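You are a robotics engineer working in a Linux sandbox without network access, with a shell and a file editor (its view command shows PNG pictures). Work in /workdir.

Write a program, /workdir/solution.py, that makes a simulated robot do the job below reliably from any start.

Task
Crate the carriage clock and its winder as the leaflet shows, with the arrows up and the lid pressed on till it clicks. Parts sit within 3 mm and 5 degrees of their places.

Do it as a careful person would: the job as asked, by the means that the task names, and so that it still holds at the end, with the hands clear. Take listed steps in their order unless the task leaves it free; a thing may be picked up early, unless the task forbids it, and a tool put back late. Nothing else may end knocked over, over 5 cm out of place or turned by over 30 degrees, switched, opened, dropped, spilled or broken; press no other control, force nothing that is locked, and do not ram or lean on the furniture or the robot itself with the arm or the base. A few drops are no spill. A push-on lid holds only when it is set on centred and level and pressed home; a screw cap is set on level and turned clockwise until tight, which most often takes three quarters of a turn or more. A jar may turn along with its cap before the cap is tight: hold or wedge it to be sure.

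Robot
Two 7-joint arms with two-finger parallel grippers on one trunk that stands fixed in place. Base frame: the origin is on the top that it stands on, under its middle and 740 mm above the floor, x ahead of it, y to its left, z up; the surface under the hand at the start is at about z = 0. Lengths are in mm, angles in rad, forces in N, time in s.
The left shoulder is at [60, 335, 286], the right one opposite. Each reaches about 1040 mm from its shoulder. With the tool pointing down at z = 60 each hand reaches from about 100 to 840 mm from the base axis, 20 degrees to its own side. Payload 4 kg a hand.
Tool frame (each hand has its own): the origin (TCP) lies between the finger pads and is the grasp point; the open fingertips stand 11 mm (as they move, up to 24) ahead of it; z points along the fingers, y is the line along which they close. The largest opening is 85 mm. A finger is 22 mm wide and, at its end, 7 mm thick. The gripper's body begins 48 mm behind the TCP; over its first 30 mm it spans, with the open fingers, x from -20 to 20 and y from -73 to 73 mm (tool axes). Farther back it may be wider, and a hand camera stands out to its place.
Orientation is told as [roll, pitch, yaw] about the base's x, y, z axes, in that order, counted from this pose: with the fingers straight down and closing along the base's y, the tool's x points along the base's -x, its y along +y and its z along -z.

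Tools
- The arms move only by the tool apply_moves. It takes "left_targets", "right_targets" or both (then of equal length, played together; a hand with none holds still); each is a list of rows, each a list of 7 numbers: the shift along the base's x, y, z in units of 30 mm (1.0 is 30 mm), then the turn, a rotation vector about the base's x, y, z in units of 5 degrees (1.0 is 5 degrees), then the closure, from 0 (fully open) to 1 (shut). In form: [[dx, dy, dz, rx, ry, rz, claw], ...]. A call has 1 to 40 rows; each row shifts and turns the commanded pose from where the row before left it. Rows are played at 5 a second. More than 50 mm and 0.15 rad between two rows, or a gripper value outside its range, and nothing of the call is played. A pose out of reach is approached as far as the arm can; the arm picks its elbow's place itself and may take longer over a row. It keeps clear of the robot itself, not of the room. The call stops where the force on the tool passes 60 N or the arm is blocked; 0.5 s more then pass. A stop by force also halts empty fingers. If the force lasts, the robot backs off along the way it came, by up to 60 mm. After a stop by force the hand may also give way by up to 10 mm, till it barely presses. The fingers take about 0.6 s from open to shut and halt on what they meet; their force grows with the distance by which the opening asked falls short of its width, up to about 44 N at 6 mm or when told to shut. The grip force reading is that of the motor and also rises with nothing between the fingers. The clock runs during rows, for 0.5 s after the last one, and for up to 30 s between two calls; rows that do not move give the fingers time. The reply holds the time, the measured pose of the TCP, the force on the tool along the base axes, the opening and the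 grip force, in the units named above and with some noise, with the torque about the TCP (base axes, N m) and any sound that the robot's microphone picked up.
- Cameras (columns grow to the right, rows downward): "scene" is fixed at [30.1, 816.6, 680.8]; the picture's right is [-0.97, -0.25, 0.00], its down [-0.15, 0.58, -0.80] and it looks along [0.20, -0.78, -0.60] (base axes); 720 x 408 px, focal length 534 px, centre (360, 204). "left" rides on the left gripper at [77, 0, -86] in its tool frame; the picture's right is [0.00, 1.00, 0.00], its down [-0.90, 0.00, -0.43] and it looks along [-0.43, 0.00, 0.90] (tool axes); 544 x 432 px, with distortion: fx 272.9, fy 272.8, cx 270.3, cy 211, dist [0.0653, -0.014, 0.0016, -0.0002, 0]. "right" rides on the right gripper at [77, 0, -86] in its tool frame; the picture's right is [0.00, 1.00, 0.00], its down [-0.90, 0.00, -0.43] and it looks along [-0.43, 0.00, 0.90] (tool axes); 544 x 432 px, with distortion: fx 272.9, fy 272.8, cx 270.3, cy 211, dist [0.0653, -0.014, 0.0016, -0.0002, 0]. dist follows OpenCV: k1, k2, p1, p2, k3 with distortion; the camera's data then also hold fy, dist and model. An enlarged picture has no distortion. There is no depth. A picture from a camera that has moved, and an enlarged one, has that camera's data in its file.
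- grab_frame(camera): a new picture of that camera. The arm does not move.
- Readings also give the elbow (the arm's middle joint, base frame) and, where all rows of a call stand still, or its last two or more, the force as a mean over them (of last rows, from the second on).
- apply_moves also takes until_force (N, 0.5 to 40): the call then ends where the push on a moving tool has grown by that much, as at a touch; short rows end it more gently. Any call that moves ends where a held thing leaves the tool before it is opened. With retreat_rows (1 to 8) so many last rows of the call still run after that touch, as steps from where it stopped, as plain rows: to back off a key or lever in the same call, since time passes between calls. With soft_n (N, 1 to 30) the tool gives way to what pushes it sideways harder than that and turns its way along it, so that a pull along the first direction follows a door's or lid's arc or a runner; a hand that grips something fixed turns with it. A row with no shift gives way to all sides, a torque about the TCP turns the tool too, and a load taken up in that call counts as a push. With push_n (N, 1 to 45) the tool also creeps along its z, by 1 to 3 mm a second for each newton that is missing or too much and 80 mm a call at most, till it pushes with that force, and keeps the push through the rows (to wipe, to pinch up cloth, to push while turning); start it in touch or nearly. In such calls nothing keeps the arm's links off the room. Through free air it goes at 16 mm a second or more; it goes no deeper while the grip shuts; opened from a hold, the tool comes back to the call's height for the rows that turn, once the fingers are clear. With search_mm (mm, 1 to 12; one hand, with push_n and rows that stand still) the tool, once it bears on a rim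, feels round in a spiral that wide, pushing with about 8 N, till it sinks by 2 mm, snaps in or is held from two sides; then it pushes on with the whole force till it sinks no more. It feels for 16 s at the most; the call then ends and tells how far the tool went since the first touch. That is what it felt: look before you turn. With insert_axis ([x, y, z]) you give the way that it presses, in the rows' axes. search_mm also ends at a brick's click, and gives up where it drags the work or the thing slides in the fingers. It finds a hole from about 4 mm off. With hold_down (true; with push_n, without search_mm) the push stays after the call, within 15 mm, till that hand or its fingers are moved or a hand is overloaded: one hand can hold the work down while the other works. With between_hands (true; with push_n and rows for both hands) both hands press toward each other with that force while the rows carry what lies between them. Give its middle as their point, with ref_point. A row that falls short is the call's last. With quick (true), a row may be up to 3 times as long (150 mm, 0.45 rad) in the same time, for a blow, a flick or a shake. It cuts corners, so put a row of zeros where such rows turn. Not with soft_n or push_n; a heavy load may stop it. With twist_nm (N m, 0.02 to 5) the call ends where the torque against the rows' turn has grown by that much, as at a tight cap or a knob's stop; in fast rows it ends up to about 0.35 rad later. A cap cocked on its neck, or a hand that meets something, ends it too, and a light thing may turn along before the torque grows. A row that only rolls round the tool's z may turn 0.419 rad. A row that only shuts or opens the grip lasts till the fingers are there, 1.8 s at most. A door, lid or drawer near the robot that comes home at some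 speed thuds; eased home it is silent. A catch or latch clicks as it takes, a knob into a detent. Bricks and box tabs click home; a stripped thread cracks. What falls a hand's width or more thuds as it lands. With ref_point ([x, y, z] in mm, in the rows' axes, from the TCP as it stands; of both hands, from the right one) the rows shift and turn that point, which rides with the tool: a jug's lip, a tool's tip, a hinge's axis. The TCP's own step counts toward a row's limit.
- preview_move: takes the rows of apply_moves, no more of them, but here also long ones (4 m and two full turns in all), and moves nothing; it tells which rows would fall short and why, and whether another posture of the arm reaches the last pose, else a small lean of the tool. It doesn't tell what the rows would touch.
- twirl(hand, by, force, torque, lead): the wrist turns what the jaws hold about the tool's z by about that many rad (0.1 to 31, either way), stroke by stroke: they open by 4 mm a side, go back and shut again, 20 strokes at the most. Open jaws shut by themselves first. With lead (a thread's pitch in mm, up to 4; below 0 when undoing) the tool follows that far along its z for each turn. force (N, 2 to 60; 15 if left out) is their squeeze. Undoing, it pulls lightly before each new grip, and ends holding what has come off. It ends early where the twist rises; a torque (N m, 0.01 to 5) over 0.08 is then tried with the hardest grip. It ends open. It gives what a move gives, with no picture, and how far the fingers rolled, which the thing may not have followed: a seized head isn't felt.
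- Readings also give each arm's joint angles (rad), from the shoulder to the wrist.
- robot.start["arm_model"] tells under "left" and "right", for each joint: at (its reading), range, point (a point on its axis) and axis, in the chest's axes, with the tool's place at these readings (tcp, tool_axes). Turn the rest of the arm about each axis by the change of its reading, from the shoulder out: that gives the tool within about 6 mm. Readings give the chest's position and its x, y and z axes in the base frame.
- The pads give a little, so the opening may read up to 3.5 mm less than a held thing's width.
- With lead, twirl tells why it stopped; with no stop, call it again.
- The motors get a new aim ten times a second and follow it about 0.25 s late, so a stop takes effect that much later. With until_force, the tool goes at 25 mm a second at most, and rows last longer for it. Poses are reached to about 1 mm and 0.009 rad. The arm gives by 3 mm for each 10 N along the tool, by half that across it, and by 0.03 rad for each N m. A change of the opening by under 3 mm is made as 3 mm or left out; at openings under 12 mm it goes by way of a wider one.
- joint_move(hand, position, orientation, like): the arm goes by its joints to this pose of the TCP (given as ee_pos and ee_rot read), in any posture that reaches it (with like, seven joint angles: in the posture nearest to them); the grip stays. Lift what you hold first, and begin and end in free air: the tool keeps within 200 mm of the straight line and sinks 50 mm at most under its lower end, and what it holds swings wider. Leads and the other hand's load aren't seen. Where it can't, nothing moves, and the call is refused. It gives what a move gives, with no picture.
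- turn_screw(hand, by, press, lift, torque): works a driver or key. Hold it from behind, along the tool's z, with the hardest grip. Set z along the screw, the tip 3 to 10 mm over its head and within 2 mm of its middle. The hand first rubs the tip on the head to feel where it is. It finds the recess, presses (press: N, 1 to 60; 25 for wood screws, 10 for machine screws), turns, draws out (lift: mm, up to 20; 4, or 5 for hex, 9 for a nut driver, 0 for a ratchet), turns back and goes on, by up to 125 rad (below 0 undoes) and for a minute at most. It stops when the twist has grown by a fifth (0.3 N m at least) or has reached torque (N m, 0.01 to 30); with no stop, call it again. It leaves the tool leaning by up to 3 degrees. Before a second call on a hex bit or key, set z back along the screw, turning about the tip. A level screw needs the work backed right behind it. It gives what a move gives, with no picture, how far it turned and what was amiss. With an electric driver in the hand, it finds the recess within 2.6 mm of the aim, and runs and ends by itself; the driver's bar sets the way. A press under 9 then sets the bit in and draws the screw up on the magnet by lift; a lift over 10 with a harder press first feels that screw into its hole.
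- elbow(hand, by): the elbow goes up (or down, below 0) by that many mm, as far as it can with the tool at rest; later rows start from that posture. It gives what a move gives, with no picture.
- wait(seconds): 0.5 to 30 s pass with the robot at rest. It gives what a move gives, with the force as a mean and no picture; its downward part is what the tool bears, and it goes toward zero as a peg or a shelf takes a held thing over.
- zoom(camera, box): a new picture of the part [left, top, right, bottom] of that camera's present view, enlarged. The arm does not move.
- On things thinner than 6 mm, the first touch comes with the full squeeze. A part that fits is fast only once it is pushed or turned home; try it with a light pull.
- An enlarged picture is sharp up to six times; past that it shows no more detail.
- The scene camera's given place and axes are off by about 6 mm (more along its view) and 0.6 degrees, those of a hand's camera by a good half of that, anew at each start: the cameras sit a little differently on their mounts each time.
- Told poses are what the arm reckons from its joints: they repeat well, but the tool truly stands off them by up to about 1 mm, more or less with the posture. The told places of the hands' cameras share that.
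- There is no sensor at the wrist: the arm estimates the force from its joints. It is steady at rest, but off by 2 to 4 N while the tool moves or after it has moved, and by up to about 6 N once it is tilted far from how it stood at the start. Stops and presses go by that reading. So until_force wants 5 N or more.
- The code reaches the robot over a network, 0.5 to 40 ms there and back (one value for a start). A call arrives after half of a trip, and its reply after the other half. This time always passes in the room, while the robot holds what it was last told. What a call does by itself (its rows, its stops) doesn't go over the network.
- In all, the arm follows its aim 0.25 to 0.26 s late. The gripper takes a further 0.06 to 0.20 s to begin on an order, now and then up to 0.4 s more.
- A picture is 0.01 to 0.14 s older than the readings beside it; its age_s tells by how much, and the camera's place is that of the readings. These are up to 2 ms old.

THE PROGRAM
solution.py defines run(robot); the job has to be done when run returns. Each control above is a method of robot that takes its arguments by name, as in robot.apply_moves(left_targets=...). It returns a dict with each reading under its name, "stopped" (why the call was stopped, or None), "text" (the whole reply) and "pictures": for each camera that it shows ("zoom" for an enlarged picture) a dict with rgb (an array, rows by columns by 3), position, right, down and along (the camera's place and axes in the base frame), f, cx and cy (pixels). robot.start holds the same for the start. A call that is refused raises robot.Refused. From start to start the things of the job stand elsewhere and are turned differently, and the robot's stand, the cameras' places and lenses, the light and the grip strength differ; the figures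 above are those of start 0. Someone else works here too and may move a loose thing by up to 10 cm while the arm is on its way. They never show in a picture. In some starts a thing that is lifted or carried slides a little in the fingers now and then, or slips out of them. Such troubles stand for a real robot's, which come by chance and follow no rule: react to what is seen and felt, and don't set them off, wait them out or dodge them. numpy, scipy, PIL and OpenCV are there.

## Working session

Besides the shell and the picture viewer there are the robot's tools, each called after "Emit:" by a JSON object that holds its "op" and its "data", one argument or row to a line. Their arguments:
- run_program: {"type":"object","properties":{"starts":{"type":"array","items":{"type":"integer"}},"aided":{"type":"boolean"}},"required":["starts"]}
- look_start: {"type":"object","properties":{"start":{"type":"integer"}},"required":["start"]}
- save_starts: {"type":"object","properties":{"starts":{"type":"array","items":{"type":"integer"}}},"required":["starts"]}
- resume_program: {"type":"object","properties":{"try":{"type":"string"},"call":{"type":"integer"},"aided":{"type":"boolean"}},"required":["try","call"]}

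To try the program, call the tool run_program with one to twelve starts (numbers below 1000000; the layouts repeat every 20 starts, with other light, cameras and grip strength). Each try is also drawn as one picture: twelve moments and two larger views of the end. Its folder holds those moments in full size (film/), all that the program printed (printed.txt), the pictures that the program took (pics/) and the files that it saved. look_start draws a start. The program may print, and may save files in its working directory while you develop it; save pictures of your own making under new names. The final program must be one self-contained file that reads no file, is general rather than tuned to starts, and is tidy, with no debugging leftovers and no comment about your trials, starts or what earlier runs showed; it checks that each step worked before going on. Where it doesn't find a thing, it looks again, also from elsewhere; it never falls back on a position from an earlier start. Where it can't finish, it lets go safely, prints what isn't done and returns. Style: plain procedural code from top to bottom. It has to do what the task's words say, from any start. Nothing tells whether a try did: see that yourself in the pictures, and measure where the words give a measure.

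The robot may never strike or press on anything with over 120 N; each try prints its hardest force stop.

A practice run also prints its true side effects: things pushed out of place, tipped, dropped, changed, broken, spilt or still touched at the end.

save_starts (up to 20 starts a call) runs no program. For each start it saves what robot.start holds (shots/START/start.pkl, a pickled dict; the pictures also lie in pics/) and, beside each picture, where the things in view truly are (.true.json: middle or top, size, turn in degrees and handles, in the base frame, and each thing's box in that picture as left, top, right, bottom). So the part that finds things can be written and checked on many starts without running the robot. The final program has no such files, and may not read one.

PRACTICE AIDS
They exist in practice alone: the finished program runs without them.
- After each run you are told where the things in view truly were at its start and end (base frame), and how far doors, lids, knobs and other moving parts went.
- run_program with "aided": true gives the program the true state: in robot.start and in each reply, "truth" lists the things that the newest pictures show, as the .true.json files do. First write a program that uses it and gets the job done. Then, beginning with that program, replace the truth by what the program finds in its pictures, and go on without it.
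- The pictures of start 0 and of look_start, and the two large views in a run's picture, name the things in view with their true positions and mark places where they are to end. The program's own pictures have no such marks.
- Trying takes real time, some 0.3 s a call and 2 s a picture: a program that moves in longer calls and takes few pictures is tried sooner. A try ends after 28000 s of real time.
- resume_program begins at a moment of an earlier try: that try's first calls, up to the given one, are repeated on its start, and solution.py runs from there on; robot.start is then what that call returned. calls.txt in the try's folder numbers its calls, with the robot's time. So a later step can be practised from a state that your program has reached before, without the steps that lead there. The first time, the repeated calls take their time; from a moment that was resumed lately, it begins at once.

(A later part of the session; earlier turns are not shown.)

```bash
cd /workdir; cat dev/e_edges.py dev/ef_find.py dev/f_look.py
```

```text
# ---------------------------------------------------------------- measuring poses by their edges

def reach_of(eye, rays, boxes):
    """How many of its own lengths each ray from the eye goes before it enters a box."""
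    axes = boxes[:, 6:].reshape(-1, 3, 3)
    origin = np.einsum('bj,bjk->bk', eye - boxes[:, :3], axes)
    rays = (rays @ axes.transpose(1, 0, 2).reshape(3, -1)).reshape(len(rays), len(boxes), 3) + 1e-9
    low, high = ((side * boxes[:, 3:6] - origin) / rays for side in SIDES)
    enters, leaves = np.minimum(low, high).max(2), np.maximum(low, high).min(2)
    return np.where((0 < enters) & (enters < leaves), enters, 1e9).min(1)


def project(view, points):
    """The pixels of points, and their depths."""
    local = carry(inverse(view['at']), points)
    return view['f'] * local[..., :2] / np.maximum(local[..., 2:], 1) + view['centre'], local[..., 2]


def in_picture(view, pixels, border=4):
    return ((pixels > border) & (pixels < np.array(view['rgb'].shape[1::-1]) - 1 - border)).all(-1)


def has_tint(colours, tint, *lustre):
    """Whether colours lie in the ranges of a tint; their brightness counts only if it is given."""
    red, green, blue = np.moveaxis(np.log(colours + 4), -1, 0)
    measures = (red - green, blue - green, *lustre)
    return np.all([(low < measure) & (measure < high) for measure, (low, high) in zip(measures, tint)], axis=0)


def seen_edges(view, shape, frame, blockers):
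    """The points of a shape's edges that a view shows, and the edges' directions, with the shape on their left."""
    edges, eye = shape['edges'], view['at'][:3, 3]
    points, radius = carry(frame, edges[:, :3]), edges[:, 9:]
    one, two = edges[:, 3:6] @ frame[:3, :3].T, edges[:, 6:9] @ frame[:3, :3].T
    along, sight = np.cross(one, two), unit(eye - points)
    facing = np.array([(sight * normal).sum(1) for normal in (one, two)])
    crease = facing.min(0) > 0
    along *= np.sign((np.cross(along, sight) * (one + two)).sum(1, keepdims=True))
    outward = unit(np.cross(along, sight))
    keep = np.where(crease, (facing.min(0) > 0.12) & (radius[:, 0] < 2.5), facing.max(0) > 0.05)
    keep &= in_picture(view, project(view, points)[0])
    own = placed(frame, np.array(shape['solids'])[:, :6])
    keep[keep] = reach_of(eye, (points + 0.3 * (one + two))[keep] - eye, np.vstack([own, blockers])) > 1
    points += radius * (np.where(crease[:, None], unit(one + two), outward) - one - two)
    return points[keep], along[keep]


def displaced(pivot, change):
    """The motion by a shift and a rotation vector, both given in the pivot's frame."""
    return pivot @ pose(change[:3], turn(change[3:])) @ inverse(pivot)


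def edge_profiles(view, points, along, pivot, step, count, tint):
    """Across each edge point: the picture's contrast in steps of so many pixels, and how motions move the point."""
    pixels, depth = project(view, points)
    tangent = unit(project(view, points + along)[0] - pixels)
    normal = tangent[:, ::-1] * (1, -1)
    image = cv2.GaussianBlur(view['rgb'], (0, 0), max(0.6 * step, 0.7))
    line = pixels[:, None] + normal[:, None] * step * np.arange(-count - 1, count + 2)[:, None]
    colours = np.mean([cv2.remap(image, (line + tangent[:, None] * slide).astype(np.float32), None, cv2.INTER_LINEAR,
                                 borderMode=cv2.BORDER_REPLICATE) for slide in (-3, -1.5, 0, 1.5, 3)], axis=0)
    contrast = np.linalg.norm(colours[:, 2:] - colours[:, :-2], axis=2) / (colours.mean((1, 2))[:, None] + 30)
    if tint is WOOD:        # its edges are faint against the crate, so those of other colours are played down
        contrast *= 0.2 + 0.8 * cv2.blur(has_tint(colours[:, 2:], tint).astype(np.float32), (3, 1), anchor=(0, 0))
    rays = np.c_[normal, -(normal * (pixels - view['centre'])).sum(1) / view['f']] * view['f'] / depth[:, None]
    rays = rays @ view['at'][:3, :3].T @ pivot[:3, :3]
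    return contrast, np.c_[rays, np.cross(carry(inverse(pivot), points), rays)] / step


def hunt(contrast, slopes, centre):
    """The change, in units of the expected spread, that lays most edge points on contrast."""
    chance, count = np.random.default_rng(0), contrast.shape[1] // 2
    strength = (contrast / (contrast + 0.15)).astype(np.float32)
    best, scatter = np.zeros(6), np.eye(6)
    for blur in (2.0, 1.2, 0.8, 0.5):
        soft = np.pad(cv2.GaussianBlur(strength, (9, 1), blur), ((0, 0), (1, 1)))
        tries = np.vstack([best, chance.multivariate_normal(best, scatter, 1500)])
        columns = np.clip(np.rint(tries @ slopes.T).astype(int) + count + 1, 0, 2 * count + 2)
        score = soft[np.arange(len(soft)), columns].mean(1) - 0.002 * ((tries + centre) ** 2).sum(1)
        order = np.argsort(-score)
        best, scatter = tries[order[0]], 0.7 * np.cov(tries[order[:40]].T) + 0.02 * scatter
    return best


def nearest_edges(contrast):
    """For each profile, how many steps away its best edge lies, and how clear that is (0 to 1)."""
    count, rows = contrast.shape[1] // 2, np.arange(len(contrast))
    inner = contrast[:, 1:-1]
    peaks = inner * (inner >= contrast[:, :-2]) * (inner > contrast[:, 2:])
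    best = np.argmax(peaks * np.exp(-np.linspace(-1.5, 1.5, 2 * count - 1) ** 2), axis=1)
    before, peak, after = (contrast[rows, best + k] for k in range(3))
    offset = best + 1 - count + np.clip(0.5 * (after - before) / (2 * peak - before - after + 1e-9), -0.5, 0.5)
    return offset, np.clip((peaks[rows, best] - 0.03) / 0.09, 0, 1)


def fit(views, shape, frame, spread, blockers, pivot=None, roam=True):
    """Fits a shape's pose to the edges in some views; unless it may roam, to the nearest edges.

    spread tells how far off the given pose may be, along and about the pivot's axes (mm, degrees).
    Returns the pose, the share of its edge points that the views confirm, and their number.
    """
    pivot = pose(frame[:3, 3]) if pivot is None else pivot
    spread = np.r_[spread[:3], np.radians(spread[3:])]
    change = np.zeros(6)
    for share in (1, 0.4) * roam + (0, 0, 0):
        motion, found = displaced(pivot, change * spread), []
        for view in views:
            points, along = seen_edges(view, shape, motion @ frame, np.vstack([blockers, view['hand']]))
            if len(points) > 3:
                scale = view['f'] / project(view, points)[1].mean()
                reach = 2.5 * scale * (spread[:3].max() + spread[3:].max() * np.linalg.norm(shape['size']) / 4)
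                step = max(share * reach / 30, 0.15 * scale, 0.7)
                contrast, slopes = edge_profiles(view, points, along, motion @ pivot, step, 30 if share else 7,
                                                 shape.get('tint'))
                found.append((contrast, slopes * spread))
        if not found:
            return frame, 0, 0
        contrast, slopes = (np.vstack(column) for column in zip(*found))
        if share:
            change += share * hunt(contrast, share * slopes, change / share if share == 1 else np.zeros(6))
            continue
        offset, clearness = nearest_edges(contrast)
        update = np.zeros(6)
        for width in (3, 1.5, 1):
            weight = clearness / (1 + ((offset - slopes @ update) / width) ** 2) * min(30 / len(offset), 0.5)
            update = np.linalg.solve(slopes.T * weight @ slopes + np.eye(6), slopes.T * weight @ offset - change)
        change += update
    support = np.mean(np.minimum(2 * clearness, 1) * (np.abs(offset - slopes @ update) < 2.5))
    return displaced(pivot, change * spread) @ frame, support, len(offset)


# ---------------------------------------------------------------- finding things

def clues(view, tint, blockers):
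    """A reduced copy of a view with maps of its edges by direction, of a tint, and of the blockers' depths."""
    scale = min((view['at'][2, 3] - 20) / view['f'], 1)
    rgb = cv2.GaussianBlur(cv2.resize(view['rgb'], None, fx=scale, fy=scale, interpolation=cv2.INTER_AREA), (0, 0), 0.7)
    small = dict(view, rgb=rgb, f=view['f'] * scale, centre=(view['centre'] + 0.5) * scale - 0.5)
    down, across = np.gradient(rgb, axis=(0, 1)) / (cv2.blur(rgb.mean(2), (5, 5))[..., None] + 30)
    slopes = [np.linalg.norm(np.cos(a) * down - np.sin(a) * across, axis=2) for a in np.arange(8) * np.pi / 8]
    contrast = np.maximum(slopes - np.roll(slopes, 4, 0) * 1.5, 0)
    small['edges'] = (contrast / (contrast + 0.06)).astype(np.float32)
    lustre = rgb.mean(2) / (cv2.morphologyEx(cv2.medianBlur(rgb.mean(2), 5), cv2.MORPH_OPEN, np.ones((91, 91))) + 10)
    tinted = cv2.morphologyEx(has_tint(rgb, tint, lustre).astype(np.uint8), cv2.MORPH_OPEN, np.ones((2, 2)))
    small['tinted'] = cv2.morphologyEx(tinted, cv2.MORPH_CLOSE, np.ones((41, 41)))
    rays = rays_of(small, np.mgrid[:rgb.shape[1]:4, :rgb.shape[0]:4].T + 1.5)
    depth = reach_of(view['at'][:3, 3], rays.reshape(-1, 3), np.vstack([blockers, view['hand']]))
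    small['depth'] = cv2.erode(depth.reshape(rays.shape[:2]), np.ones((3, 3)))
    return small


def rays_of(view, pixels):
    """The directions in which some pixels look, each of depth one."""
    return np.insert((pixels - view['centre']) / view['f'], 2, 1, axis=-1) @ view['at'][:3, :3].T


def likeness(views, shape, frames, blur):
    """How much better than chance the views show a shape's edges and tint at each of some poses."""
    edges = shape['edges'][np.random.default_rng(0).permutation(len(shape['edges']))[:90]].astype(np.float32)
    total = np.zeros(len(frames))
    for view in views:
        local = (inverse(view['at']) @ frames).astype(np.float32)
        points, one, two = (local[:, :3, :3] @ edges[:, k:k + 3].T for k in (0, 3, 6))
        points += local[:, :3, 3:]
        facing = np.minimum((points * one).sum(1), (points * two).sum(1)) < 0
        along = local[:, :3, :3] @ np.cross(edges[:, 3:6], edges[:, 6:9]).T
        along = along[:, :2] * points[:, 2:] - points[:, :2] * along[:, 2:]
        direction = np.rint(np.arctan2(along[:, 1], along[:, 0]) * 8 / np.pi).astype(int) % 8
        patch = np.ones((2 * int(blur) + 1,) * 2)
        strength = np.array([cv2.GaussianBlur(cv2.dilate(layer, patch), (0, 0), blur) for layer in view['edges']])
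        for spots, weight in ((points, 1), (0.8 * points + 0.2 * local[:, :3, 3:], 0.5)):
            pixels = view['f'] * spots[:, :2] / np.maximum(spots[:, 2:], 1) + view['centre'][:, None] + 0.5
            column, row = (np.clip(pixels[:, k], 0, view['rgb'].shape[1 - k] - 1).astype(int) for k in (0, 1))
            seen = facing & (np.abs(pixels - np.stack([column, row], 1)).max(1) < 1) & (spots[:, 2] > 50)
            seen &= spots[:, 2] < view['depth'][row // 4, column // 4]
            values = strength[direction, row, column] - 0.3 if weight == 1 else view['tinted'][row, column] - 0.6
            total += weight * (values * seen).sum(1) / np.maximum(facing.sum(1), 1)
    return total


def resting(shape, frames):
    """Poses shifted up or down so that the shape rests on the bench, the mat or the crate base."""
    share = np.mgrid[-1:1:9j, -1:1:9j, -1:1:9j].reshape(3, -1).T
    share = share[(np.abs(share) == 1).sum(1) > 1] * shape['size'] / 2
    points, floor, frames = frames[:, :3] @ np.insert(share, 3, 1, 1).T, MAT, frames.copy()
    if state['crate'] is not None:
        x, y, _ = carry(inverse(state['crate']), points.transpose(2, 0, 1)).T
        floor = np.max([(z + h) * (np.abs(x - a) < u) * (np.abs(y - b) < v) for a, b, z, u, v, h in GROUND], axis=0)
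    frames[:, 2, 3] += (floor - points[:, 2]).max(1)
    return frames


def scatter_over(views, shape, rest, chance):
    """Poses of a shape, lying in a given way, wherever the views show its tint."""
    frames = [np.zeros((0, 4, 4))]
    for view in views:
        pixels = np.argwhere(view['tinted'])[:, ::-1]
        rays, eye = rays_of(view, pixels), view['at'][:3, 3]
        rays = rays[(rays[:, 2] < -0.3) & (eye[2] + view['depth'][tuple(pixels.T[::-1] // 4)] * rays[:, 2] < 45)]
        if len(rays) > 30:
            rays = chance.choice(rays, min(2 * len(rays), 9000))
            seeds = np.tile(rest, (len(rays), 1, 1))
            seeds[:, :3, :3] = turn(np.outer(chance.uniform(0, 2 * np.pi, len(rays)), Z)) @ rest[:3, :3]
            seeds[:, :3, 3] = eye + rays * (MAT + 0.7 * np.abs(rest[2, :3]) @ shape['size'] - eye[2]) / rays[:, 2:]
            frames.append(resting(shape, seeds))
    return np.concatenate(frames)


def search(views, shape, blockers):
    """The likeliest pose of a loose thing in some views, and a score: from about 0.25 on it is likely true."""
    chance, small = np.random.default_rng(0), [clues(view, shape['tint'], blockers) for view in views]
    shape, found = shape | shape.get('plain', {}), []
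    for rest in shape['rests']:
        frames = scatter_over(small, shape, rest, chance)
        if not len(frames):
            return pose(), 0
        for blur, kept, jitter in ((4, 60, 1), (2.5, 30, 0.6), (1.5, 15, 0.3), (1, 5, 0.15), (0.7, 1, 0)):
            best = frames[np.argsort(-likeness(small, shape, frames, blur))[:kept]]
            frames = np.repeat(best, 1200 // kept, 0)
            wobble = turn(jitter * chance.normal(0, (0.06, 0.06, 0.13), (len(frames), 3)))
            frames[:, :3, :3] = wobble @ frames[:, :3, :3]
            frames[:, :2, 3] += jitter * chance.normal(0, 6, (len(frames), 2))
            frames = np.concatenate([best, resting(shape, frames)])
        frame, support, count = fit(views, shape, best[0], (3, 3, 2, 2, 2, 2), blockers)
        found.append((support, likeness(small, shape, frame[None], 0.7)[0] / len(views), count, frame))
    support, score, count, frame = max(found, key=lambda entry: entry[0] + entry[1])
    frame[2, 3] += np.clip(resting(shape, frame[None])[0, 2, 3] - frame[2, 3] - 0.5, 0, 2)
    return frame, (score + max(support - 0.6, 0) * min(count / 300, 1)) * (support > shape.get('proof', 0.6))


# ---------------------------------------------------------------- looking

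# Spots that the camera aims at to cover the board and the bench round it, in the crate's frame.
SURVEY = [(-290, 20), (-60, -110), (290, -60), (0, 90), (-460, 60), (-330, 190), (-260, -160), (440, 0), (160, -160)]
CONFIRMED = 0.68        # a part counts as seen if the pictures confirm this share of its edges


def view_from(picture):
    """A picture with its camera's pose, focal length and centre."""
    return dict(rgb=picture['rgb'].astype(np.float32), f=picture['f'], centre=np.array([picture['cx'], picture['cy']]),
                at=pose(picture['position'], np.c_[picture['right'], picture['down'], picture['along']]))


def look(robot, hand, points=None):
    """A picture by a hand's camera, enlarged round some points if any are given."""
    arm = state[hand]
    size = np.array(arm['lens']['rgb'].shape[1::-1])
    low, high = np.zeros(2), size
    if points is not None:
        pixels = project(dict(arm['lens'], at=arm['at'] @ arm['mount']), points)[0].clip(0, size)
        extent = size * np.clip(((np.ptp(pixels, axis=0) + 30) / size).max(), 1 / 6, 1)
        low = np.clip((pixels.min(0) + pixels.max(0) - extent) / 2, 0, size - extent)
        high = low + extent
    picture = robot.zoom(camera=hand, box=np.r_[low, high].astype(int).tolist())['pictures']['zoom']
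    fingers = moved(arm['at'][None], gripper(arm['opening'])[1:])[0]
    return dict(view_from(picture), at=arm['at'] @ arm['mount'], hand=fingers)


def finger_marks(half):
    """The edges of the open finger pads and of the pale strips beside them, in the tool frame."""
    lines = [((11, 1.45, -25), (11, 1.45, 4), X, -Y, 0, 10), ((11, 6.5, -25), (11, 6.5, -4), X, Y, 0, 8),
             ((11, 2, -26.5), (11, 5.5, -26.5), X, -Z, 0, 5), ((-11, 0, -24), (-11, 0, 3), -X, -Y, 0, 10),
             ((-5, 0, 11), (5, 0, 11), Z, -Y, 0, 5), ((11, 1, 11), (11, 5.5, 11), X, Z, 5, 5)]
    edges = np.array([[*(point + half * Y), *one, *two, radius] for start, end, one, two, radius, count in lines
                      for point in np.linspace(start, end, count)])
    mirrored = edges * ([1, -1, 1] * 3 + [1])
    return dict(size=(22, 100, 38), solids=[(0, 0, -300, 1, 1, 1, 0)], edges=np.vstack([edges, mirrored]))


def calibrate(robot, hand):
    """Finds how a hand's camera sits on its mount, from where it sees the open fingers. Returns whether it did."""
    arm = state[hand]
    pads = carry(arm['at'], [(11, 55, -28), (11, -55, -28), (-11, 0, -28), (11, 0, 11)])
    view = dict(look(robot, hand, pads), hand=NOTHING)
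    fits = [fit([view], finger_marks(arm['opening'] / 2), pose(offset * view['at'][:3, 2]) @ arm['at'],
                (3.5, 3.5, 3.5, 0.25, 0.25, 0.25), NOTHING, view['at']) for offset in (0, -4, 4, -8, 8, -12, 12)]
    tool, support, _ = max(fits, key=lambda result: result[1])
    if support > 0.85:
        arm['mount'] = inverse(tool) @ view['at']
    return support > 0.85


def corners_of(name, frame=None, margin=0):
    """The corners of a part's bounding box, lower and upper ones in turn."""
    size = np.array(shape_of(name)['size']) / 2 + margin
    return carry(state['parts'][name] if frame is None else frame, list(itertools.product(*zip(-size, size))))


def go_and_see(robot, points, distance, toward=Z, without=()):
    """Takes a camera to a plain view of some points, from a given side if it can. Returns the hand, or None."""
    middle, blockers, options = points.mean(0), things(without), []
    for hand in HANDS:
        tools = np.array([spin(yaw) @ spin(pitch, Y) @ pose(axes=DOWN)
                          for yaw in range(0, 360, 15) for pitch in (35, 20, 0, -15, -30)])
        cameras = tools @ state[hand]['mount']
        sights = cameras[:, :3, :3] @ unit(np.array([0, -0.25, 1]))
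        tools[:, :3, 3] = middle - distance * sights - cameras[:, :3, 3]
        for tool, way in zip(*feasible(hand, tools, 20)):
            eye = (tool @ state[hand]['mount'])[:3, 3]
            hidden = np.mean(reach_of(eye, points - eye, blockers) < 0.97)
            astray = np.linalg.norm(unit(eye - middle) - toward)
            options.append((0.6 * way + 4 * astray + 3 * hidden + (hand != state['busy']), hand, tool))
    for _, hand, tool in sorted(options, key=lambda option: option[0])[:6]:
        take_turn(robot, hand)
        if travel(robot, hand, tool):
            return hand
    return None


def find_crate(robot):
    """Looks for the crate base, measures it from close by and enters the racked parts. Returns whether it did."""
    shape = shape_of('base')
    for y in (0, -300, 300, -550, 550, -150, 150):
        hand = go_and_see(robot, np.array([(300.0, y, DECK)]), 430)
        frame, score = search([look(robot, hand)], shape, ROBOT) if hand else (None, 0)
        if score > 0.4:
            set_crate(frame)
            hand = go_and_see(robot, corners_of('base')[1::2], 260, without=['base'])
            if hand:
                view = look(robot, hand, corners_of('base', margin=10))
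                frame, support, _ = fit([view], shape, state['parts']['base'], (4, 4, 0.7, 0.15, 0.15, 1.5), NOTHING)
                if support > 0.7:
                    set_crate(frame)
                    return True
            state.update(crate=None, parts={})
    return False


def set_crate(base):
    """Enters the crate's frame, and with it the racks in which the job board keeps its parts."""
    crate = pose((*base[:2, 3], 0)) @ spin(yaw_of(base) % 180 - 180)
    state.update(crate=crate, leaflet=placed(crate @ LEAFLET, [box((0, 0, 0), (600, 12, 300))]))
    state['parts'] = {name: crate @ rack for name, (*_, rack) in PARTS.items() if rack is not None}
    state['parts']['base'] = crate @ PARTS['base'][1]


def find_leaflet(views):
    """Narrows the room kept for the leaflet down to where the views show it."""
    shape, small = KINDS['leaflet'], [clues(view, GREY, NOTHING) for view in views]
    shifts = np.array([pose((x, y, 0)) for x in range(-160, 160, 4) for y in range(-12, 13, 4)])
    frames = state['crate'] @ shifts @ LEAFLET
    best = frames[np.argmax(likeness(small, shape, frames, 2))]
    frame, support, _ = fit(views, shape, best, (4, 4, 1, 1, 0.2, 1), NOTHING)
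    if support > 0.5:
        state['leaflet'] = placed(frame, [box((0, 0, 0), (430, 12, 300))])


def survey(robot, names, around=None):
    """Looks over the bench, nearest places first, till some loose things have been seen. Returns the views."""
    spots = [carry(state['crate'], (x, y, 30)) for x, y in SURVEY]
    if around is not None:
        spots = [np.r_[around[:2], 30]] + sorted(spots, key=lambda spot: np.linalg.norm(spot - around))
    best, views = dict.fromkeys(names, 0.15), []
    for name in names:
        state['parts'].pop(name, None)
    while spots and min(best.values()) < 0.4:
        hand = go_and_see(robot, spots.pop(0)[None], 400)
        if hand is None:
            continue
        views.append(look(robot, hand))
        for name in [name for name in names if best[name] < 0.4]:
            frame, score = search(views[-1:], shape_of(name), things([name]))
            if score > best[name]:
                best[name], state['parts'][name] = score, frame
                if score < 0.4:
                    spots.insert(0, frame[:3, 3])
    return views


def refit(views, name, spread, pivot=None, shape=None, doubt=0.02):
    """Corrects a part's pose from some views, by a long way only on better evidence. Returns whether they show it."""
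    best, start, most = CONFIRMED, state['parts'][name], 25
    for rank, wide in enumerate((0, 1, 2, 3.5)):
        if best < 0.98 - (doubt + 0.02) * rank:
            scope = wide * np.array(spread) if wide else [0.6] * 6
            frame, support, count = fit(views, shape or shape_of(name), start, scope, things([name]), pivot, wide > 0)
            most = max(most, count)
            merit = support * min(1.25 * count / most, 1) - doubt * rank      # a pose that hides edges proves less
            if merit > best:
                best, state['parts'][name] = merit, frame
    return best > CONFIRMED


def faces(view, frame, normal):
    """How squarely a view looks at that side of a pose which has a given normal."""
    return unit(view['at'][:3, 3] - frame[:3, 3]) @ frame[:3, :3] @ normal


def dial_vote(views, frame):
    """From -1 to 1: how well the views bear out that the clock's back is of brass and its dial is not."""
    vote = 0
    for view, side in itertools.product(views, SIDES):
        spots = [(x, 16.3 * side, z) for x in (-15, -5, 5, 15) for z in (-12, -2, 8, 18)]
        pixels = project(view, carry(frame, spots))[0]
        if faces(view, frame, side * Y) > 0.3 and in_picture(view, pixels).all():
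            vote += side * (2 * has_tint(view['rgb'][tuple(pixels.astype(int).T[::-1])], BRASS).mean() - 1)
    return np.clip(vote, -1, 1)


def right_way_round(views, name, frame):
    """Of the poses in which a part looks nearly alike, the one that the views show; None if they leave doubt."""
    shape, blockers, found = shape_of(name), things([name]), []
    for twin in shape['twins']:
        turned, body, _ = fit(views, shape, frame @ twin, (1.5, 1.5, 1.5, 0.7, 0.7, 0.7), blockers)
        facing = [view for view in views if faces(view, turned, Z) > 0.45]
        _, mark, count = fit(facing, shape['mark'], turned, (0.4, 0.4, 0.4, 0.3, 0.3, 0.3), blockers)
        vote = dial_vote(views, turned) if name == 'clock' else 0
        found.append((body + (mark - 0.55) * min(count / 40, 1) + 0.3 * vote, turned))
    (second, _), (best, frame) = sorted(found, key=lambda entry: entry[0])[-2:]
    return frame if best > max(0.95, second + 0.08) else None


def inspect(robot, name, loose):
    """Measures a part from two or more sides: a loose one wherever it lies in view, else close to its last pose.

    Returns whether it is now known.
    """
    shape, frame, views = shape_of(name), state['parts'][name], []
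    one, two = unit(frame[:3, :3].T[np.argsort(np.abs(frame[2, :3]) - (0.2, 0, 0.4))[:2]] * (1, 1, 0))
    for side in (one, -one, two, -two) if loose else (two, one - two, -one - two):
        hand = go_and_see(robot, corners_of(name)[1::2], 150 + max(shape['size']), unit(Z + 0.7 * side), [name])
        if hand:
            views.append(look(robot, hand, corners_of(name, margin=25)))
        if len(views) > 1 and not loose:
            return refit(views, name, (3, 3, 4, 3, 3, 3))
        if len(views) > 1:
            frame, score = search(views, shape, things([name]))
            if score < 0.25:
                return False
            frame = right_way_round(views, name, frame) if 'mark' in shape else frame
            if frame is not None:
                state['parts'][name] = frame
                return True
    return False


def locate(robot, name, loose):
    """Finds a part afresh, beginning where it was. Returns whether it did."""
    if not loose and inspect(robot, name, False):
        return True
    around = state['parts'].get(name, state['crate'])[:3, 3]
    for _ in range(3):
        if name in state['parts'] and inspect(robot, name, True):
            return True
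        survey(robot, [name], around)
    return False


def begin(robot):
    """Enters the first readings and where the cameras are said to sit."""
    state.clear()
    state.update({hand: dict(load=None, closure=0.0) for hand in HANDS})
    state.update(crate=None, parts={}, busy=None, chance=np.random.default_rng(0))
    note(robot.start)
    for hand in HANDS:
        view = view_from(robot.start['pictures'][hand])
        state[hand].update(lens=view, mount=inverse(state[hand]['at']) @ view['at'])
```

```bash
cd /workdir; cat dev/g_plan.py dev/h_work.py
```

```text
# ---------------------------------------------------------------- choosing a grasp

@functools.cache
def grasps(kind, askew):
    """Ways to hold a part, grouped by width: the tool's poses in the part's frame and what each costs.

    They are askew by so many degrees; the pads turn the part square to them as they shut.
    """
    shape, groups, found = KINDS[kind], {}, []
    for rank, (axis, width, point) in enumerate(shape['holds']):
        for angle, flip in itertools.product(range(-180, 180, 15), SIDES):
            ahead = turn(np.radians(angle) * axis) @ np.cross(axis, Y if axis[0] else X)
            axes = np.c_[np.cross(flip * axis, ahead), flip * axis, ahead]
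            if 'thin' not in shape or point[0] * axes[0, 0] >= 0:       # the camera has to see a panel's end
                tool = pose(point - ahead * (fingertip(width) - 10), axes)
                groups.setdefault(width, []).append((tool, 0.15 * rank))
    hull = placed(pose(), shape['hull'])
    for width, group in groups.items():
        tools, costs = (np.array(column) for column in zip(*group))
        between_pads = placed(pose(), [box((0, 0, fingertip(width) - 17), (22, width, 34))])
        good = (clearance(tools, gripper(width + 4), hull) > 1) & (clearance(tools, between_pads, hull) < -3)
        found.append((width, tools[good] @ spin(askew, X), costs[good]))
    return found


def slant(tools):
    """How many degrees the fingers point away from straight down."""
    return np.degrees(np.arccos(np.clip(-tools[..., 2, 2], -1, 1)))


def pick_costs(name, hand, picks, width, askew):
    """What it costs a hand to take a part at some tool poses (endless if it can't), and the opening for each."""
    world, around = obstacles([name]), obstacles([name], floor=False)
    costs, chosen, keep = np.full(len(picks), np.inf), np.zeros(len(picks)), slant(picks) < 58
    for back, up in ((0, 0), (55, 0), (0, 45)):
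        keep[keep] = arm_fits(hand, raised(backed(picks[keep], back), up), world)
    keep[keep] = clearance(picks[keep], gripper(width), world, 2) > 0
    picks, openings = picks[keep], np.minimum(width + np.array([22, 14, 8 + abs(askew) / 2]), STROKE)
    room = np.min([[clearance(backed(picks, back), gripper(opening), around, 8) for opening in openings]
                   for back in (0, 25, 55)], axis=0)
    crowding = np.where(room < 2, np.inf, (8 - room) / 4 + [[0], [0.4], [0.7]])
    joints, margin = posture(hand, picks)
    costs[keep] = (crowding.min(0) + slant(picks) / 25 + 3 * np.maximum(0.5 - margin, 0)
                   + 0.1 * np.abs(joints[:, 6] - state[hand]['joints'][6]) + 0.5 * (hand != state['busy']))
    chosen[keep] = openings[crowding.argmin(0)]
    return costs, chosen


def choices(name, start, goals, steepest=55, askew=0):
    """Ways to take a part from a pose to one of some goals, best first, as (hand, grasp, width, opening, goal)."""
    world, found = obstacles([name]), []
    depth, short = shape_of(name)['depth'], shape_of(name).get('short', 0)
    for (width, tools, costs), hand in itertools.product(grasps(PARTS[name][0], askew), HANDS):
        keep = (slant(goals[:, None] @ tools) < steepest).any(0)
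        tools, costs = tools[keep], costs[keep]
        extra, openings = pick_costs(name, hand, start @ tools, width, askew)
        puts = raised(goals[:, None] @ tools, short)
        keep = np.isfinite(extra) & (slant(puts) < steepest)
        for back, up in ((0, 0), (45, 0), (0, depth - short + 25)):
            keep[keep] = arm_fits(hand, raised(backed(puts[keep], back), up), world)
        for back in (0, 20, 45):
            keep[keep] = clearance(backed(puts[keep], back), gripper(width + 8), world, 2) > 1
        puts, (goal, tool) = puts[keep], np.nonzero(keep)
        joints, margin = posture(hand, puts)
        totals = (costs + extra)[tool] + slant(puts) / 10 + 3 * np.maximum(0.5 - margin, 0)
        totals += 0.1 * np.abs(joints - posture(hand, start @ tools[tool])[0]).max(1)
        totals += 8 * np.maximum(puts[:, 2, 0], 0) * (width < 30)       # the camera would look down on it end on
        found += [(total, hand, tools[t], width, openings[t], goals[g]) for total, g, t in zip(totals, goal, tool)]
    return [entry[1:] for entry in sorted(found, key=lambda entry: entry[0])]


def free_spots(name, attitude):
    """Poses in which a part could be set down on the roomiest places of the mat."""
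    places = carry(state['crate'], [(x, y, 60) for x in range(-380, 400, 20) for y in range(-100, 120, 20)])
    room = distances(places, things([name])).min(1) - np.linalg.norm(shape_of(name)['size'][:2]) / 2
    away = np.linalg.norm(places - state['crate'][:3, 3], axis=1)
    merit, spots = np.where(room > 15, room.clip(0, 45) - 0.03 * away, -np.inf), []
    while len(spots) < 24 and merit.max() > -np.inf:
        place = places[merit.argmax()]
        spots += [pose(place) @ spin(yaw) @ attitude for yaw in range(0, 360, 45)]
        merit[np.linalg.norm(places - place, axis=1) < 150] = -np.inf
    return resting(shape_of(name), np.reshape(spots, (-1, 4, 4)))


def plan(name):
    """The ways to put a part in its place and True; failing those, ways to a better starting point and False.

    A better starting point is upright on a free spot or, failing that too, on a free spot as it lies.
    """
    shape, here = shape_of(name), state['parts'][name]
    stands = 'topples' not in shape
    goals = state['crate'] @ PARTS[name][1] @ np.array(shape['alike'])
    onward = free_spots(name, pose()) if stands else goals
    for askew in (0, 12, -12):
        found = choices(name, here, goals, 33 if stands else 55, askew)
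        if found:
            return found, True
        found = choices(name, here, onward, askew=askew)
        if found:
            return found, False
    axis = np.argmax(np.abs(here[2, :3]))
    if axis == 2 and not stands:
        return [], False
    level = pose(axes=Rotation.align_vectors([Z], [np.eye(3)[axis] * np.sign(here[2, axis])])[0].as_matrix())
    spots = free_spots(name, level)
    ways = np.array([len(choices(name, spot, onward)) for spot in spots])
    return choices(name, here, spots[ways > ways.max(initial=0) / 3]) or choices(name, here, spots[ways > 0]), False


# ---------------------------------------------------------------- taking and placing

ATTEMPTS = 10       # for each part
PROBES = [spin(angle)[:3, 0] * radius for radius, step in ((0.6, 90), (1.2, 45)) for angle in range(0, 360, step)]


def see_part(robot, hand, name):
    """Corrects the pose of a part that lies before a hand. Returns whether it is seen there."""
    return refit([look(robot, hand, corners_of(name, margin=20))], name, (2, 2, 1, 1, 1, 2.5))


def see_site(robot, hand, name):
    """The crate's frame as the parts that a part goes into show it to this hand; None if they don't."""
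    _, place, mates, _ = PARTS[name]
    shape = {key: np.array([(*carry(PARTS[mate][1], row[:3]), *row[3:])
                            for mate in mates for row in shape_of(mate)[key]]) for key in ('solids', 'edges')}
    mouth = raised(state['crate'] @ place, shape_of(name)['depth'])
    around = corners_of(name, mouth, 12)[::2] + 12 * Z
    whole = np.vstack([corners_of(mate) for mate in mates])
    views = [look(robot, hand, points) for points in (whole, around[:2], around[2:])]
    frame, support, _ = fit(views, dict(shape, size=(60, 60, 60)), state['crate'], (2, 2, 0.7, 0.25, 0.25, 1),
                            things(mates), pose(around.mean(0)))
    return frame if support > 0.6 else None


def see_load(robot, hand, doubt=0.02):
    """Measures how a part sits in the fingers, and notes if it has left them. Returns whether it is seen there."""
    arm, name = state[hand], state[hand]['load']
    if name is None:
        return False
    shape, spread = shape_of(name), (1.5, 0.7, 2.5, 1, 2, 1)
    if 'soft' not in shape and arm['opening'] < STROKE * (1 - arm['closure']) + 1.5:
        arm['load'] = None
        return False
    views = [look(robot, hand, corners_of(name, margin=10))]
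    if 'thin' in shape:     # it is seen edge on, and its lower corner shows only from close by
        ends, spread = corners_of(name)[::2], (2, 0.2, 3.5, 0.2, 2.5, 0.2)
        views.append(look(robot, hand, ends[np.argsort(project(views[0], ends)[0][:, 1])[:2]]))
    if 'soft' in shape:     # it shrinks toward the middle of the fingers
        shrink = np.abs(arm['grip'][1, :3]).round() * (1 - arm['opening'] / arm['width'])
        solids = np.array(shape['solids'])
        solids[:, :6] -= np.c_[(solids[:, :3] - inverse(arm['grip'])[:3, 3]) * shrink, solids[:, 3:6] * shrink]
        shape = shape | model(shape['size'], solids)
    seen = refit(views, name, spread, arm['at'], shape, doubt)
    arm['grip'] = inverse(arm['at']) @ state['parts'][name]
    if 'soft' in shape and not seen:    # foam gives way to the fingers, so only the camera can tell
        arm['load'] = None
    return seen


def squeeze(robot, hand, name):
    """Shuts the fingers on a part, lightly if they span a block of foam, which would buckle."""
    arm, frame = state[hand], state['parts'][name]
    set_fingers(robot, hand, max(arm['width'] - (4.5 if 'soft' in shape_of(name) and arm['width'] > 30 else 10), 0))
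    arm.update(load=name, grip=inverse(arm['at']) @ frame)


def let_go(robot, hand):
    """Opens the fingers a little and draws them back till they stand clear."""
    arm = state[hand]
    arm['load'] = None
    set_fingers(robot, hand, min(arm['width'] + 8, STROKE))
    tools, world = np.array([backed(arm['at'], back) for back in (45, 60, 75, 0)]), surroundings(hand)
    joints, margin = posture(hand, tools)
    room = np.minimum(clearance(tools, hand_boxes(hand), world, 10), arm_gaps(forward(hand, joints)[1], world) + 5)
    shift_hand(robot, hand, tools[np.argmax(room - (0, 0, 0, 5) - 100 * (margin < 0))], step=12)


def lower(robot, hand, height, step, force):
    """Lowers what is held till its middle is at a height or it meets something."""
    arm = state[hand]
    shift_hand(robot, hand, raised(arm['at'], height - state['parts'][arm['load']][2, 3]), step=step, until_force=force)


def headroom(hand, tool):
    """How far a hand has to lift its load from a tool pose to get it clear of the things round it."""
    heights, world = (45, 80, 120), surroundings(hand)
    tools = np.array([raised(tool, height) for height in heights])
    return heights[np.argmax(clearance(tools, hand_boxes(hand), world, 2) + 100 * arm_fits(hand, tools, world))]


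def pick(robot, name, hand, grasp, width):
    """Takes a part that lies before the open fingers and lifts it. Returns whether it is held."""
    arm, tool = state[hand], state['parts'][name] @ grasp
    arm['width'] = width
    steer(robot, hand, backed(tool, 32))
    if (not see_part(robot, hand, name) or apart(tool, state['parts'][name] @ grasp)[0] > 3
            or shift_hand(robot, hand, tool, step=4, until_force=12)['stopped']):
        shift_hand(robot, hand, backed(tool, 55))
        return False
    rest = state['parts'][name]
    squeeze(robot, hand, name)
    arm['grip'][1] = inverse(grasp)[1]      # the pads centre it and turn it their way
    arm['grip'][:3, :3] = inverse(grasp)[:3, :3]
    if -9 < arm['opening'] - width < 7:
        shift_hand(robot, hand, raised(tool, headroom(hand, tool)), step=8)
        if see_load(robot, hand):
            return True
        if arm['load']:
            lower(robot, hand, rest[2, 3], 4, 8)
    let_go(robot, hand)
    state['parts'][name] = rest
    return False


def bring(robot, hand, frame):
    """Carries what is held to a pose. Returns whether it is there and seen in the fingers."""
    arm = state[hand]
    for _ in range(3):
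        there = arm['load'] and travel(robot, hand, frame @ inverse(arm['grip']))
        if see_load(robot, hand) and there:
            return True
    return False


def set_down(robot, hand, name, goal):
    """Sets a part down on a spot, if it is still held, and lets go."""
    arm = state[hand]
    height = headroom(hand, goal @ inverse(arm['grip']))
    if bring(robot, hand, raised(goal, height - 10)):
        steer(robot, hand, raised(goal, height - 21) @ inverse(arm['grip']))
    if arm['load']:
        lower(robot, hand, goal[2, 3] + 6, 4, 8)
        lower(robot, hand, goal[2, 3] - 2, 1, 8)
    state['parts'][name] = resting(shape_of(name), state['parts'][name][None])[0]
    let_go(robot, hand)


def sinks_to(robot, hand, goal, height, slack):
    """Lowers what is held to a height over its place. Returns whether it is seen there, not caught or tipped."""
    name = state[hand]['load']
    lower(robot, hand, goal[2, 3] + height, 1, 8)
    seen = see_load(robot, hand, 0.06 if 'thin' in shape_of(name) else 0.02)
    return seen and (corners_of(name) - corners_of(name, goal))[::2, 2].max() < height + slack


def slides_in(robot, hand, goal):
    """Lowers what is held into its place in stages. Returns whether it went in."""
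    name = state[hand]['load']
    depth, short = shape_of(name)['depth'], shape_of(name).get('short', 0)
    if not all(sinks_to(robot, hand, goal, depth - way, 0.5 + way / 4 + depth / 30) for way in (6, 12) if way <= depth):
        return False
    if depth > 12:
        lower(robot, hand, goal[2, 3] + short, 3, 14)
    return state['parts'][name][2, 3] < goal[2, 3] + short + 4 + depth / 20


def drops_on(robot, hand, goal):
    """Loosens the fingers round the cap, which is too narrow while it is squeezed. Returns whether it drops home."""
    arm, name = state[hand], state[hand]['load']
    lower(robot, hand, goal[2, 3] + shape_of(name)['depth'] - 1.5, 1, 8)
    arm['load'], above = None, state['parts'][name]
    set_fingers(robot, hand, arm['width'] + 4)
    play(robot, hand, [STILL])
    view, state['parts'][name] = look(robot, hand, corners_of(name, margin=20)), goal
    if refit([view], name, (1, 1, 1, 1, 1, 1)) and state['parts'][name][2, 3] < goal[2, 3] + 2.5:
        return True
    state['parts'][name] = above
    refit([view], name, (1, 1, 2.5, 4, 3, 1))
    squeeze(robot, hand, name)
    return False


def clicks_home(robot, hand, goal):
    """Sets the lid on and presses it down. Returns whether it was heard to catch or withstands a light pull."""
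    arm = state[hand]
    if not sinks_to(robot, hand, goal, 2, 3.5):
        return False
    free = arm['force'][2]
    for force in (25, 42):
        text = play(robot, hand, [STILL] * 10, push_n=force)['text']
        if any('heard' in line and ('snap' in line or 'click' in line) for line in text.splitlines()):
            return True
    play(robot, hand, [(Z, 0 * Z)] * 4)
    for _ in range(20):
        if arm['force'][2] < free - 5 or state['parts'][arm['load']][2, 3] > goal[2, 3] + 7:
            break
        play(robot, hand, [(1.5 * Z, 0 * Z)])
    fast = arm['force'][2] < free - 5
    if fast:
        lower(robot, hand, goal[2, 3] - 3, 1, 15)
    return fast


def insert(robot, hand, place):
    """Lines what is held up with its place and puts it in, feeling round if it catches. Returns whether it is in."""
    arm, name = state[hand], state[hand]['load']
    size, depth, cup = shape_of(name)['size'], shape_of(name)['depth'], name == 'foam cap'
    goes_in = {'foam cap': drops_on, 'lid': clicks_home}.get(name, slides_in)
    offset, bias, grip, foot = np.zeros(3), np.zeros(3), arm['grip'], -Z * size[2] / 2
    hover = raised(place, depth + 18)
    if 'thin' in shape_of(name):    # it is measured beside the crate, where it stands out against the mat
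        hover = pose(45 * unit((place - state['crate'])[:3, 3] * (1, 1, 0))) @ hover
    for probe in PROBES:
        goal = pose(offset) @ place
        if not bring(robot, hand, hover) or apart(grip, arm['grip'])[1] > (20 if cup else 9):
            break
        steer(robot, hand, raised(goal, depth + 3 + depth / 20) @ inverse(arm['grip']), carry(arm['grip'], foot))
        if goes_in(robot, hand, goal):
            return True
        lean = state['parts'][name][:3, 2] * (1, 1, 0)
        if np.linalg.norm(lean) * size[0] > 2.5:        # a peg that has caught tips toward its hole, a cup away
            offset = bias = bias + (-0.9 if cup else 0.6) * unit(lean)
        else:
            offset = bias + place[:3, :3] @ probe
        shift_hand(robot, hand, raised(arm['at'], max(hover[2, 3] - state['parts'][name][2, 3], 12)), step=8)
    return False


def pressed_down(robot, hand, name, place):
    """Presses on a panel's top edge with the shut fingertips. Returns whether they find it at its seat."""
    arm, top = state[hand], placed(place, shape_of(name)['hull'])
    set_fingers(robot, hand, 0)
    for force in (8, 20):
        gap = clearance(arm['at'][None], gripper(0), top, 100)[0]
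        shift_hand(robot, hand, raised(arm['at'], -gap - 6 - force / 2), step=2, until_force=force)
        gap = clearance(arm['at'][None], gripper(0), top, 100)[0]
        if gap < 2.5:
            break
    shift_hand(robot, hand, raised(arm['at'], 25))
    return -4 < gap < 2.5


def in_place(name, site):
    """Whether a part sits where the leaflet wants it."""
    goals = site @ PARTS[name][1] @ np.array(shape_of(name)['alike'])
    shift = state['parts'][name][:3, 3] - goals[0, :3, 3]
    angle = min(apart(goal, state['parts'][name])[1] for goal in goals)
    return np.linalg.norm(shift) < 3 and shift[2] < 2 and angle < 4.5


def check(robot, hand, name, site, place):
    """Checks a part that has just been let go in its place. Returns 'placed', 'again' or 'lost'."""
    state['parts'][name] = place
    if 'thin' in shape_of(name):
        return 'placed' if pressed_down(robot, hand, name, place) else 'lost'
    if (see_part(robot, hand, name) and in_place(name, site)) or name == 'lid':      # a lid that has caught is home
        return 'placed'
    if not inspect(robot, name, loose=False):
        return 'lost'
    return 'placed' if in_place(name, site) else 'again'


def move_part(robot, name, skip):
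    """One attempt at taking a part to its place or to a better starting point, leaving out some of the best grasps.

    Returns 'placed', 'again' (its pose is known), 'lost' (it has to be looked for) or 'stuck'.
    """
    options, final = plan(name)
    here = state['parts'][name]
    for hand, grasp, width, opening, goal in (options[skip:] + options[:skip])[:24:3]:
        take_turn(robot, hand)
        set_fingers(robot, hand, opening)
        hover = raised(goal, shape_of(name)['depth'] + 18)
        site = see_site(robot, hand, name) if final and travel(robot, hand, hover @ grasp) else None
        if (site is not None or not final) and travel(robot, hand, backed(here @ grasp, 55)):
            break
    else:
        return 'stuck'
    if not see_part(robot, hand, name):
        return 'lost'
    if max(apart(here, state['parts'][name])) > 6:
        return 'again'
    here = state['parts'][name]
    if not pick(robot, name, hand, grasp, width):
        return 'lost'
    if final:
        place = site @ inverse(state['crate']) @ goal
        if insert(robot, hand, place):
            let_go(robot, hand)
            return check(robot, hand, name, site, place)
    elif bring(robot, hand, raised(goal, 35)):
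        here = goal
    set_down(robot, hand, name, here)
    return 'lost'


def install(robot, name):
    """Puts a part in its place. Returns whether it is there."""
    loose = PARTS[name][3] is None
    outcome = 'lost' if loose else 'again'
    for attempt in range(ATTEMPTS):
        if outcome in ('lost', 'stuck'):
            if not locate(robot, name, loose):
                return False
            if name != 'lid' and in_place(name, state['crate']):
                return True
        outcome = move_part(robot, name, skip=max(attempt - 2, 0))
        if outcome == 'placed':
            return True
    return False


# ---------------------------------------------------------------- the job

def run(robot):
    begin(robot)
    todo = list(PARTS)[1:]
    try:
        draw_back(robot)
        for hand in HANDS:
            if not calibrate(robot, hand) and park(robot, hand):
                calibrate(robot, hand)
        if find_crate(robot):
            find_leaflet(survey(robot, [name for name in todo if name not in state['parts']]))
            while todo and install(robot, todo[0]):
                todo.pop(0)
    except robot.Refused as refusal:
        print('The robot refused a call:', refusal)
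    for hand in HANDS:
        name = state[hand]['load']
        if name:
            set_down(robot, hand, name, resting(shape_of(name), state['parts'][name][None])[0])
        park(robot, hand)
    print('Not done, not in place: ' + ', '.join(todo) if todo else 'The clock is crated and the lid is on.')
```

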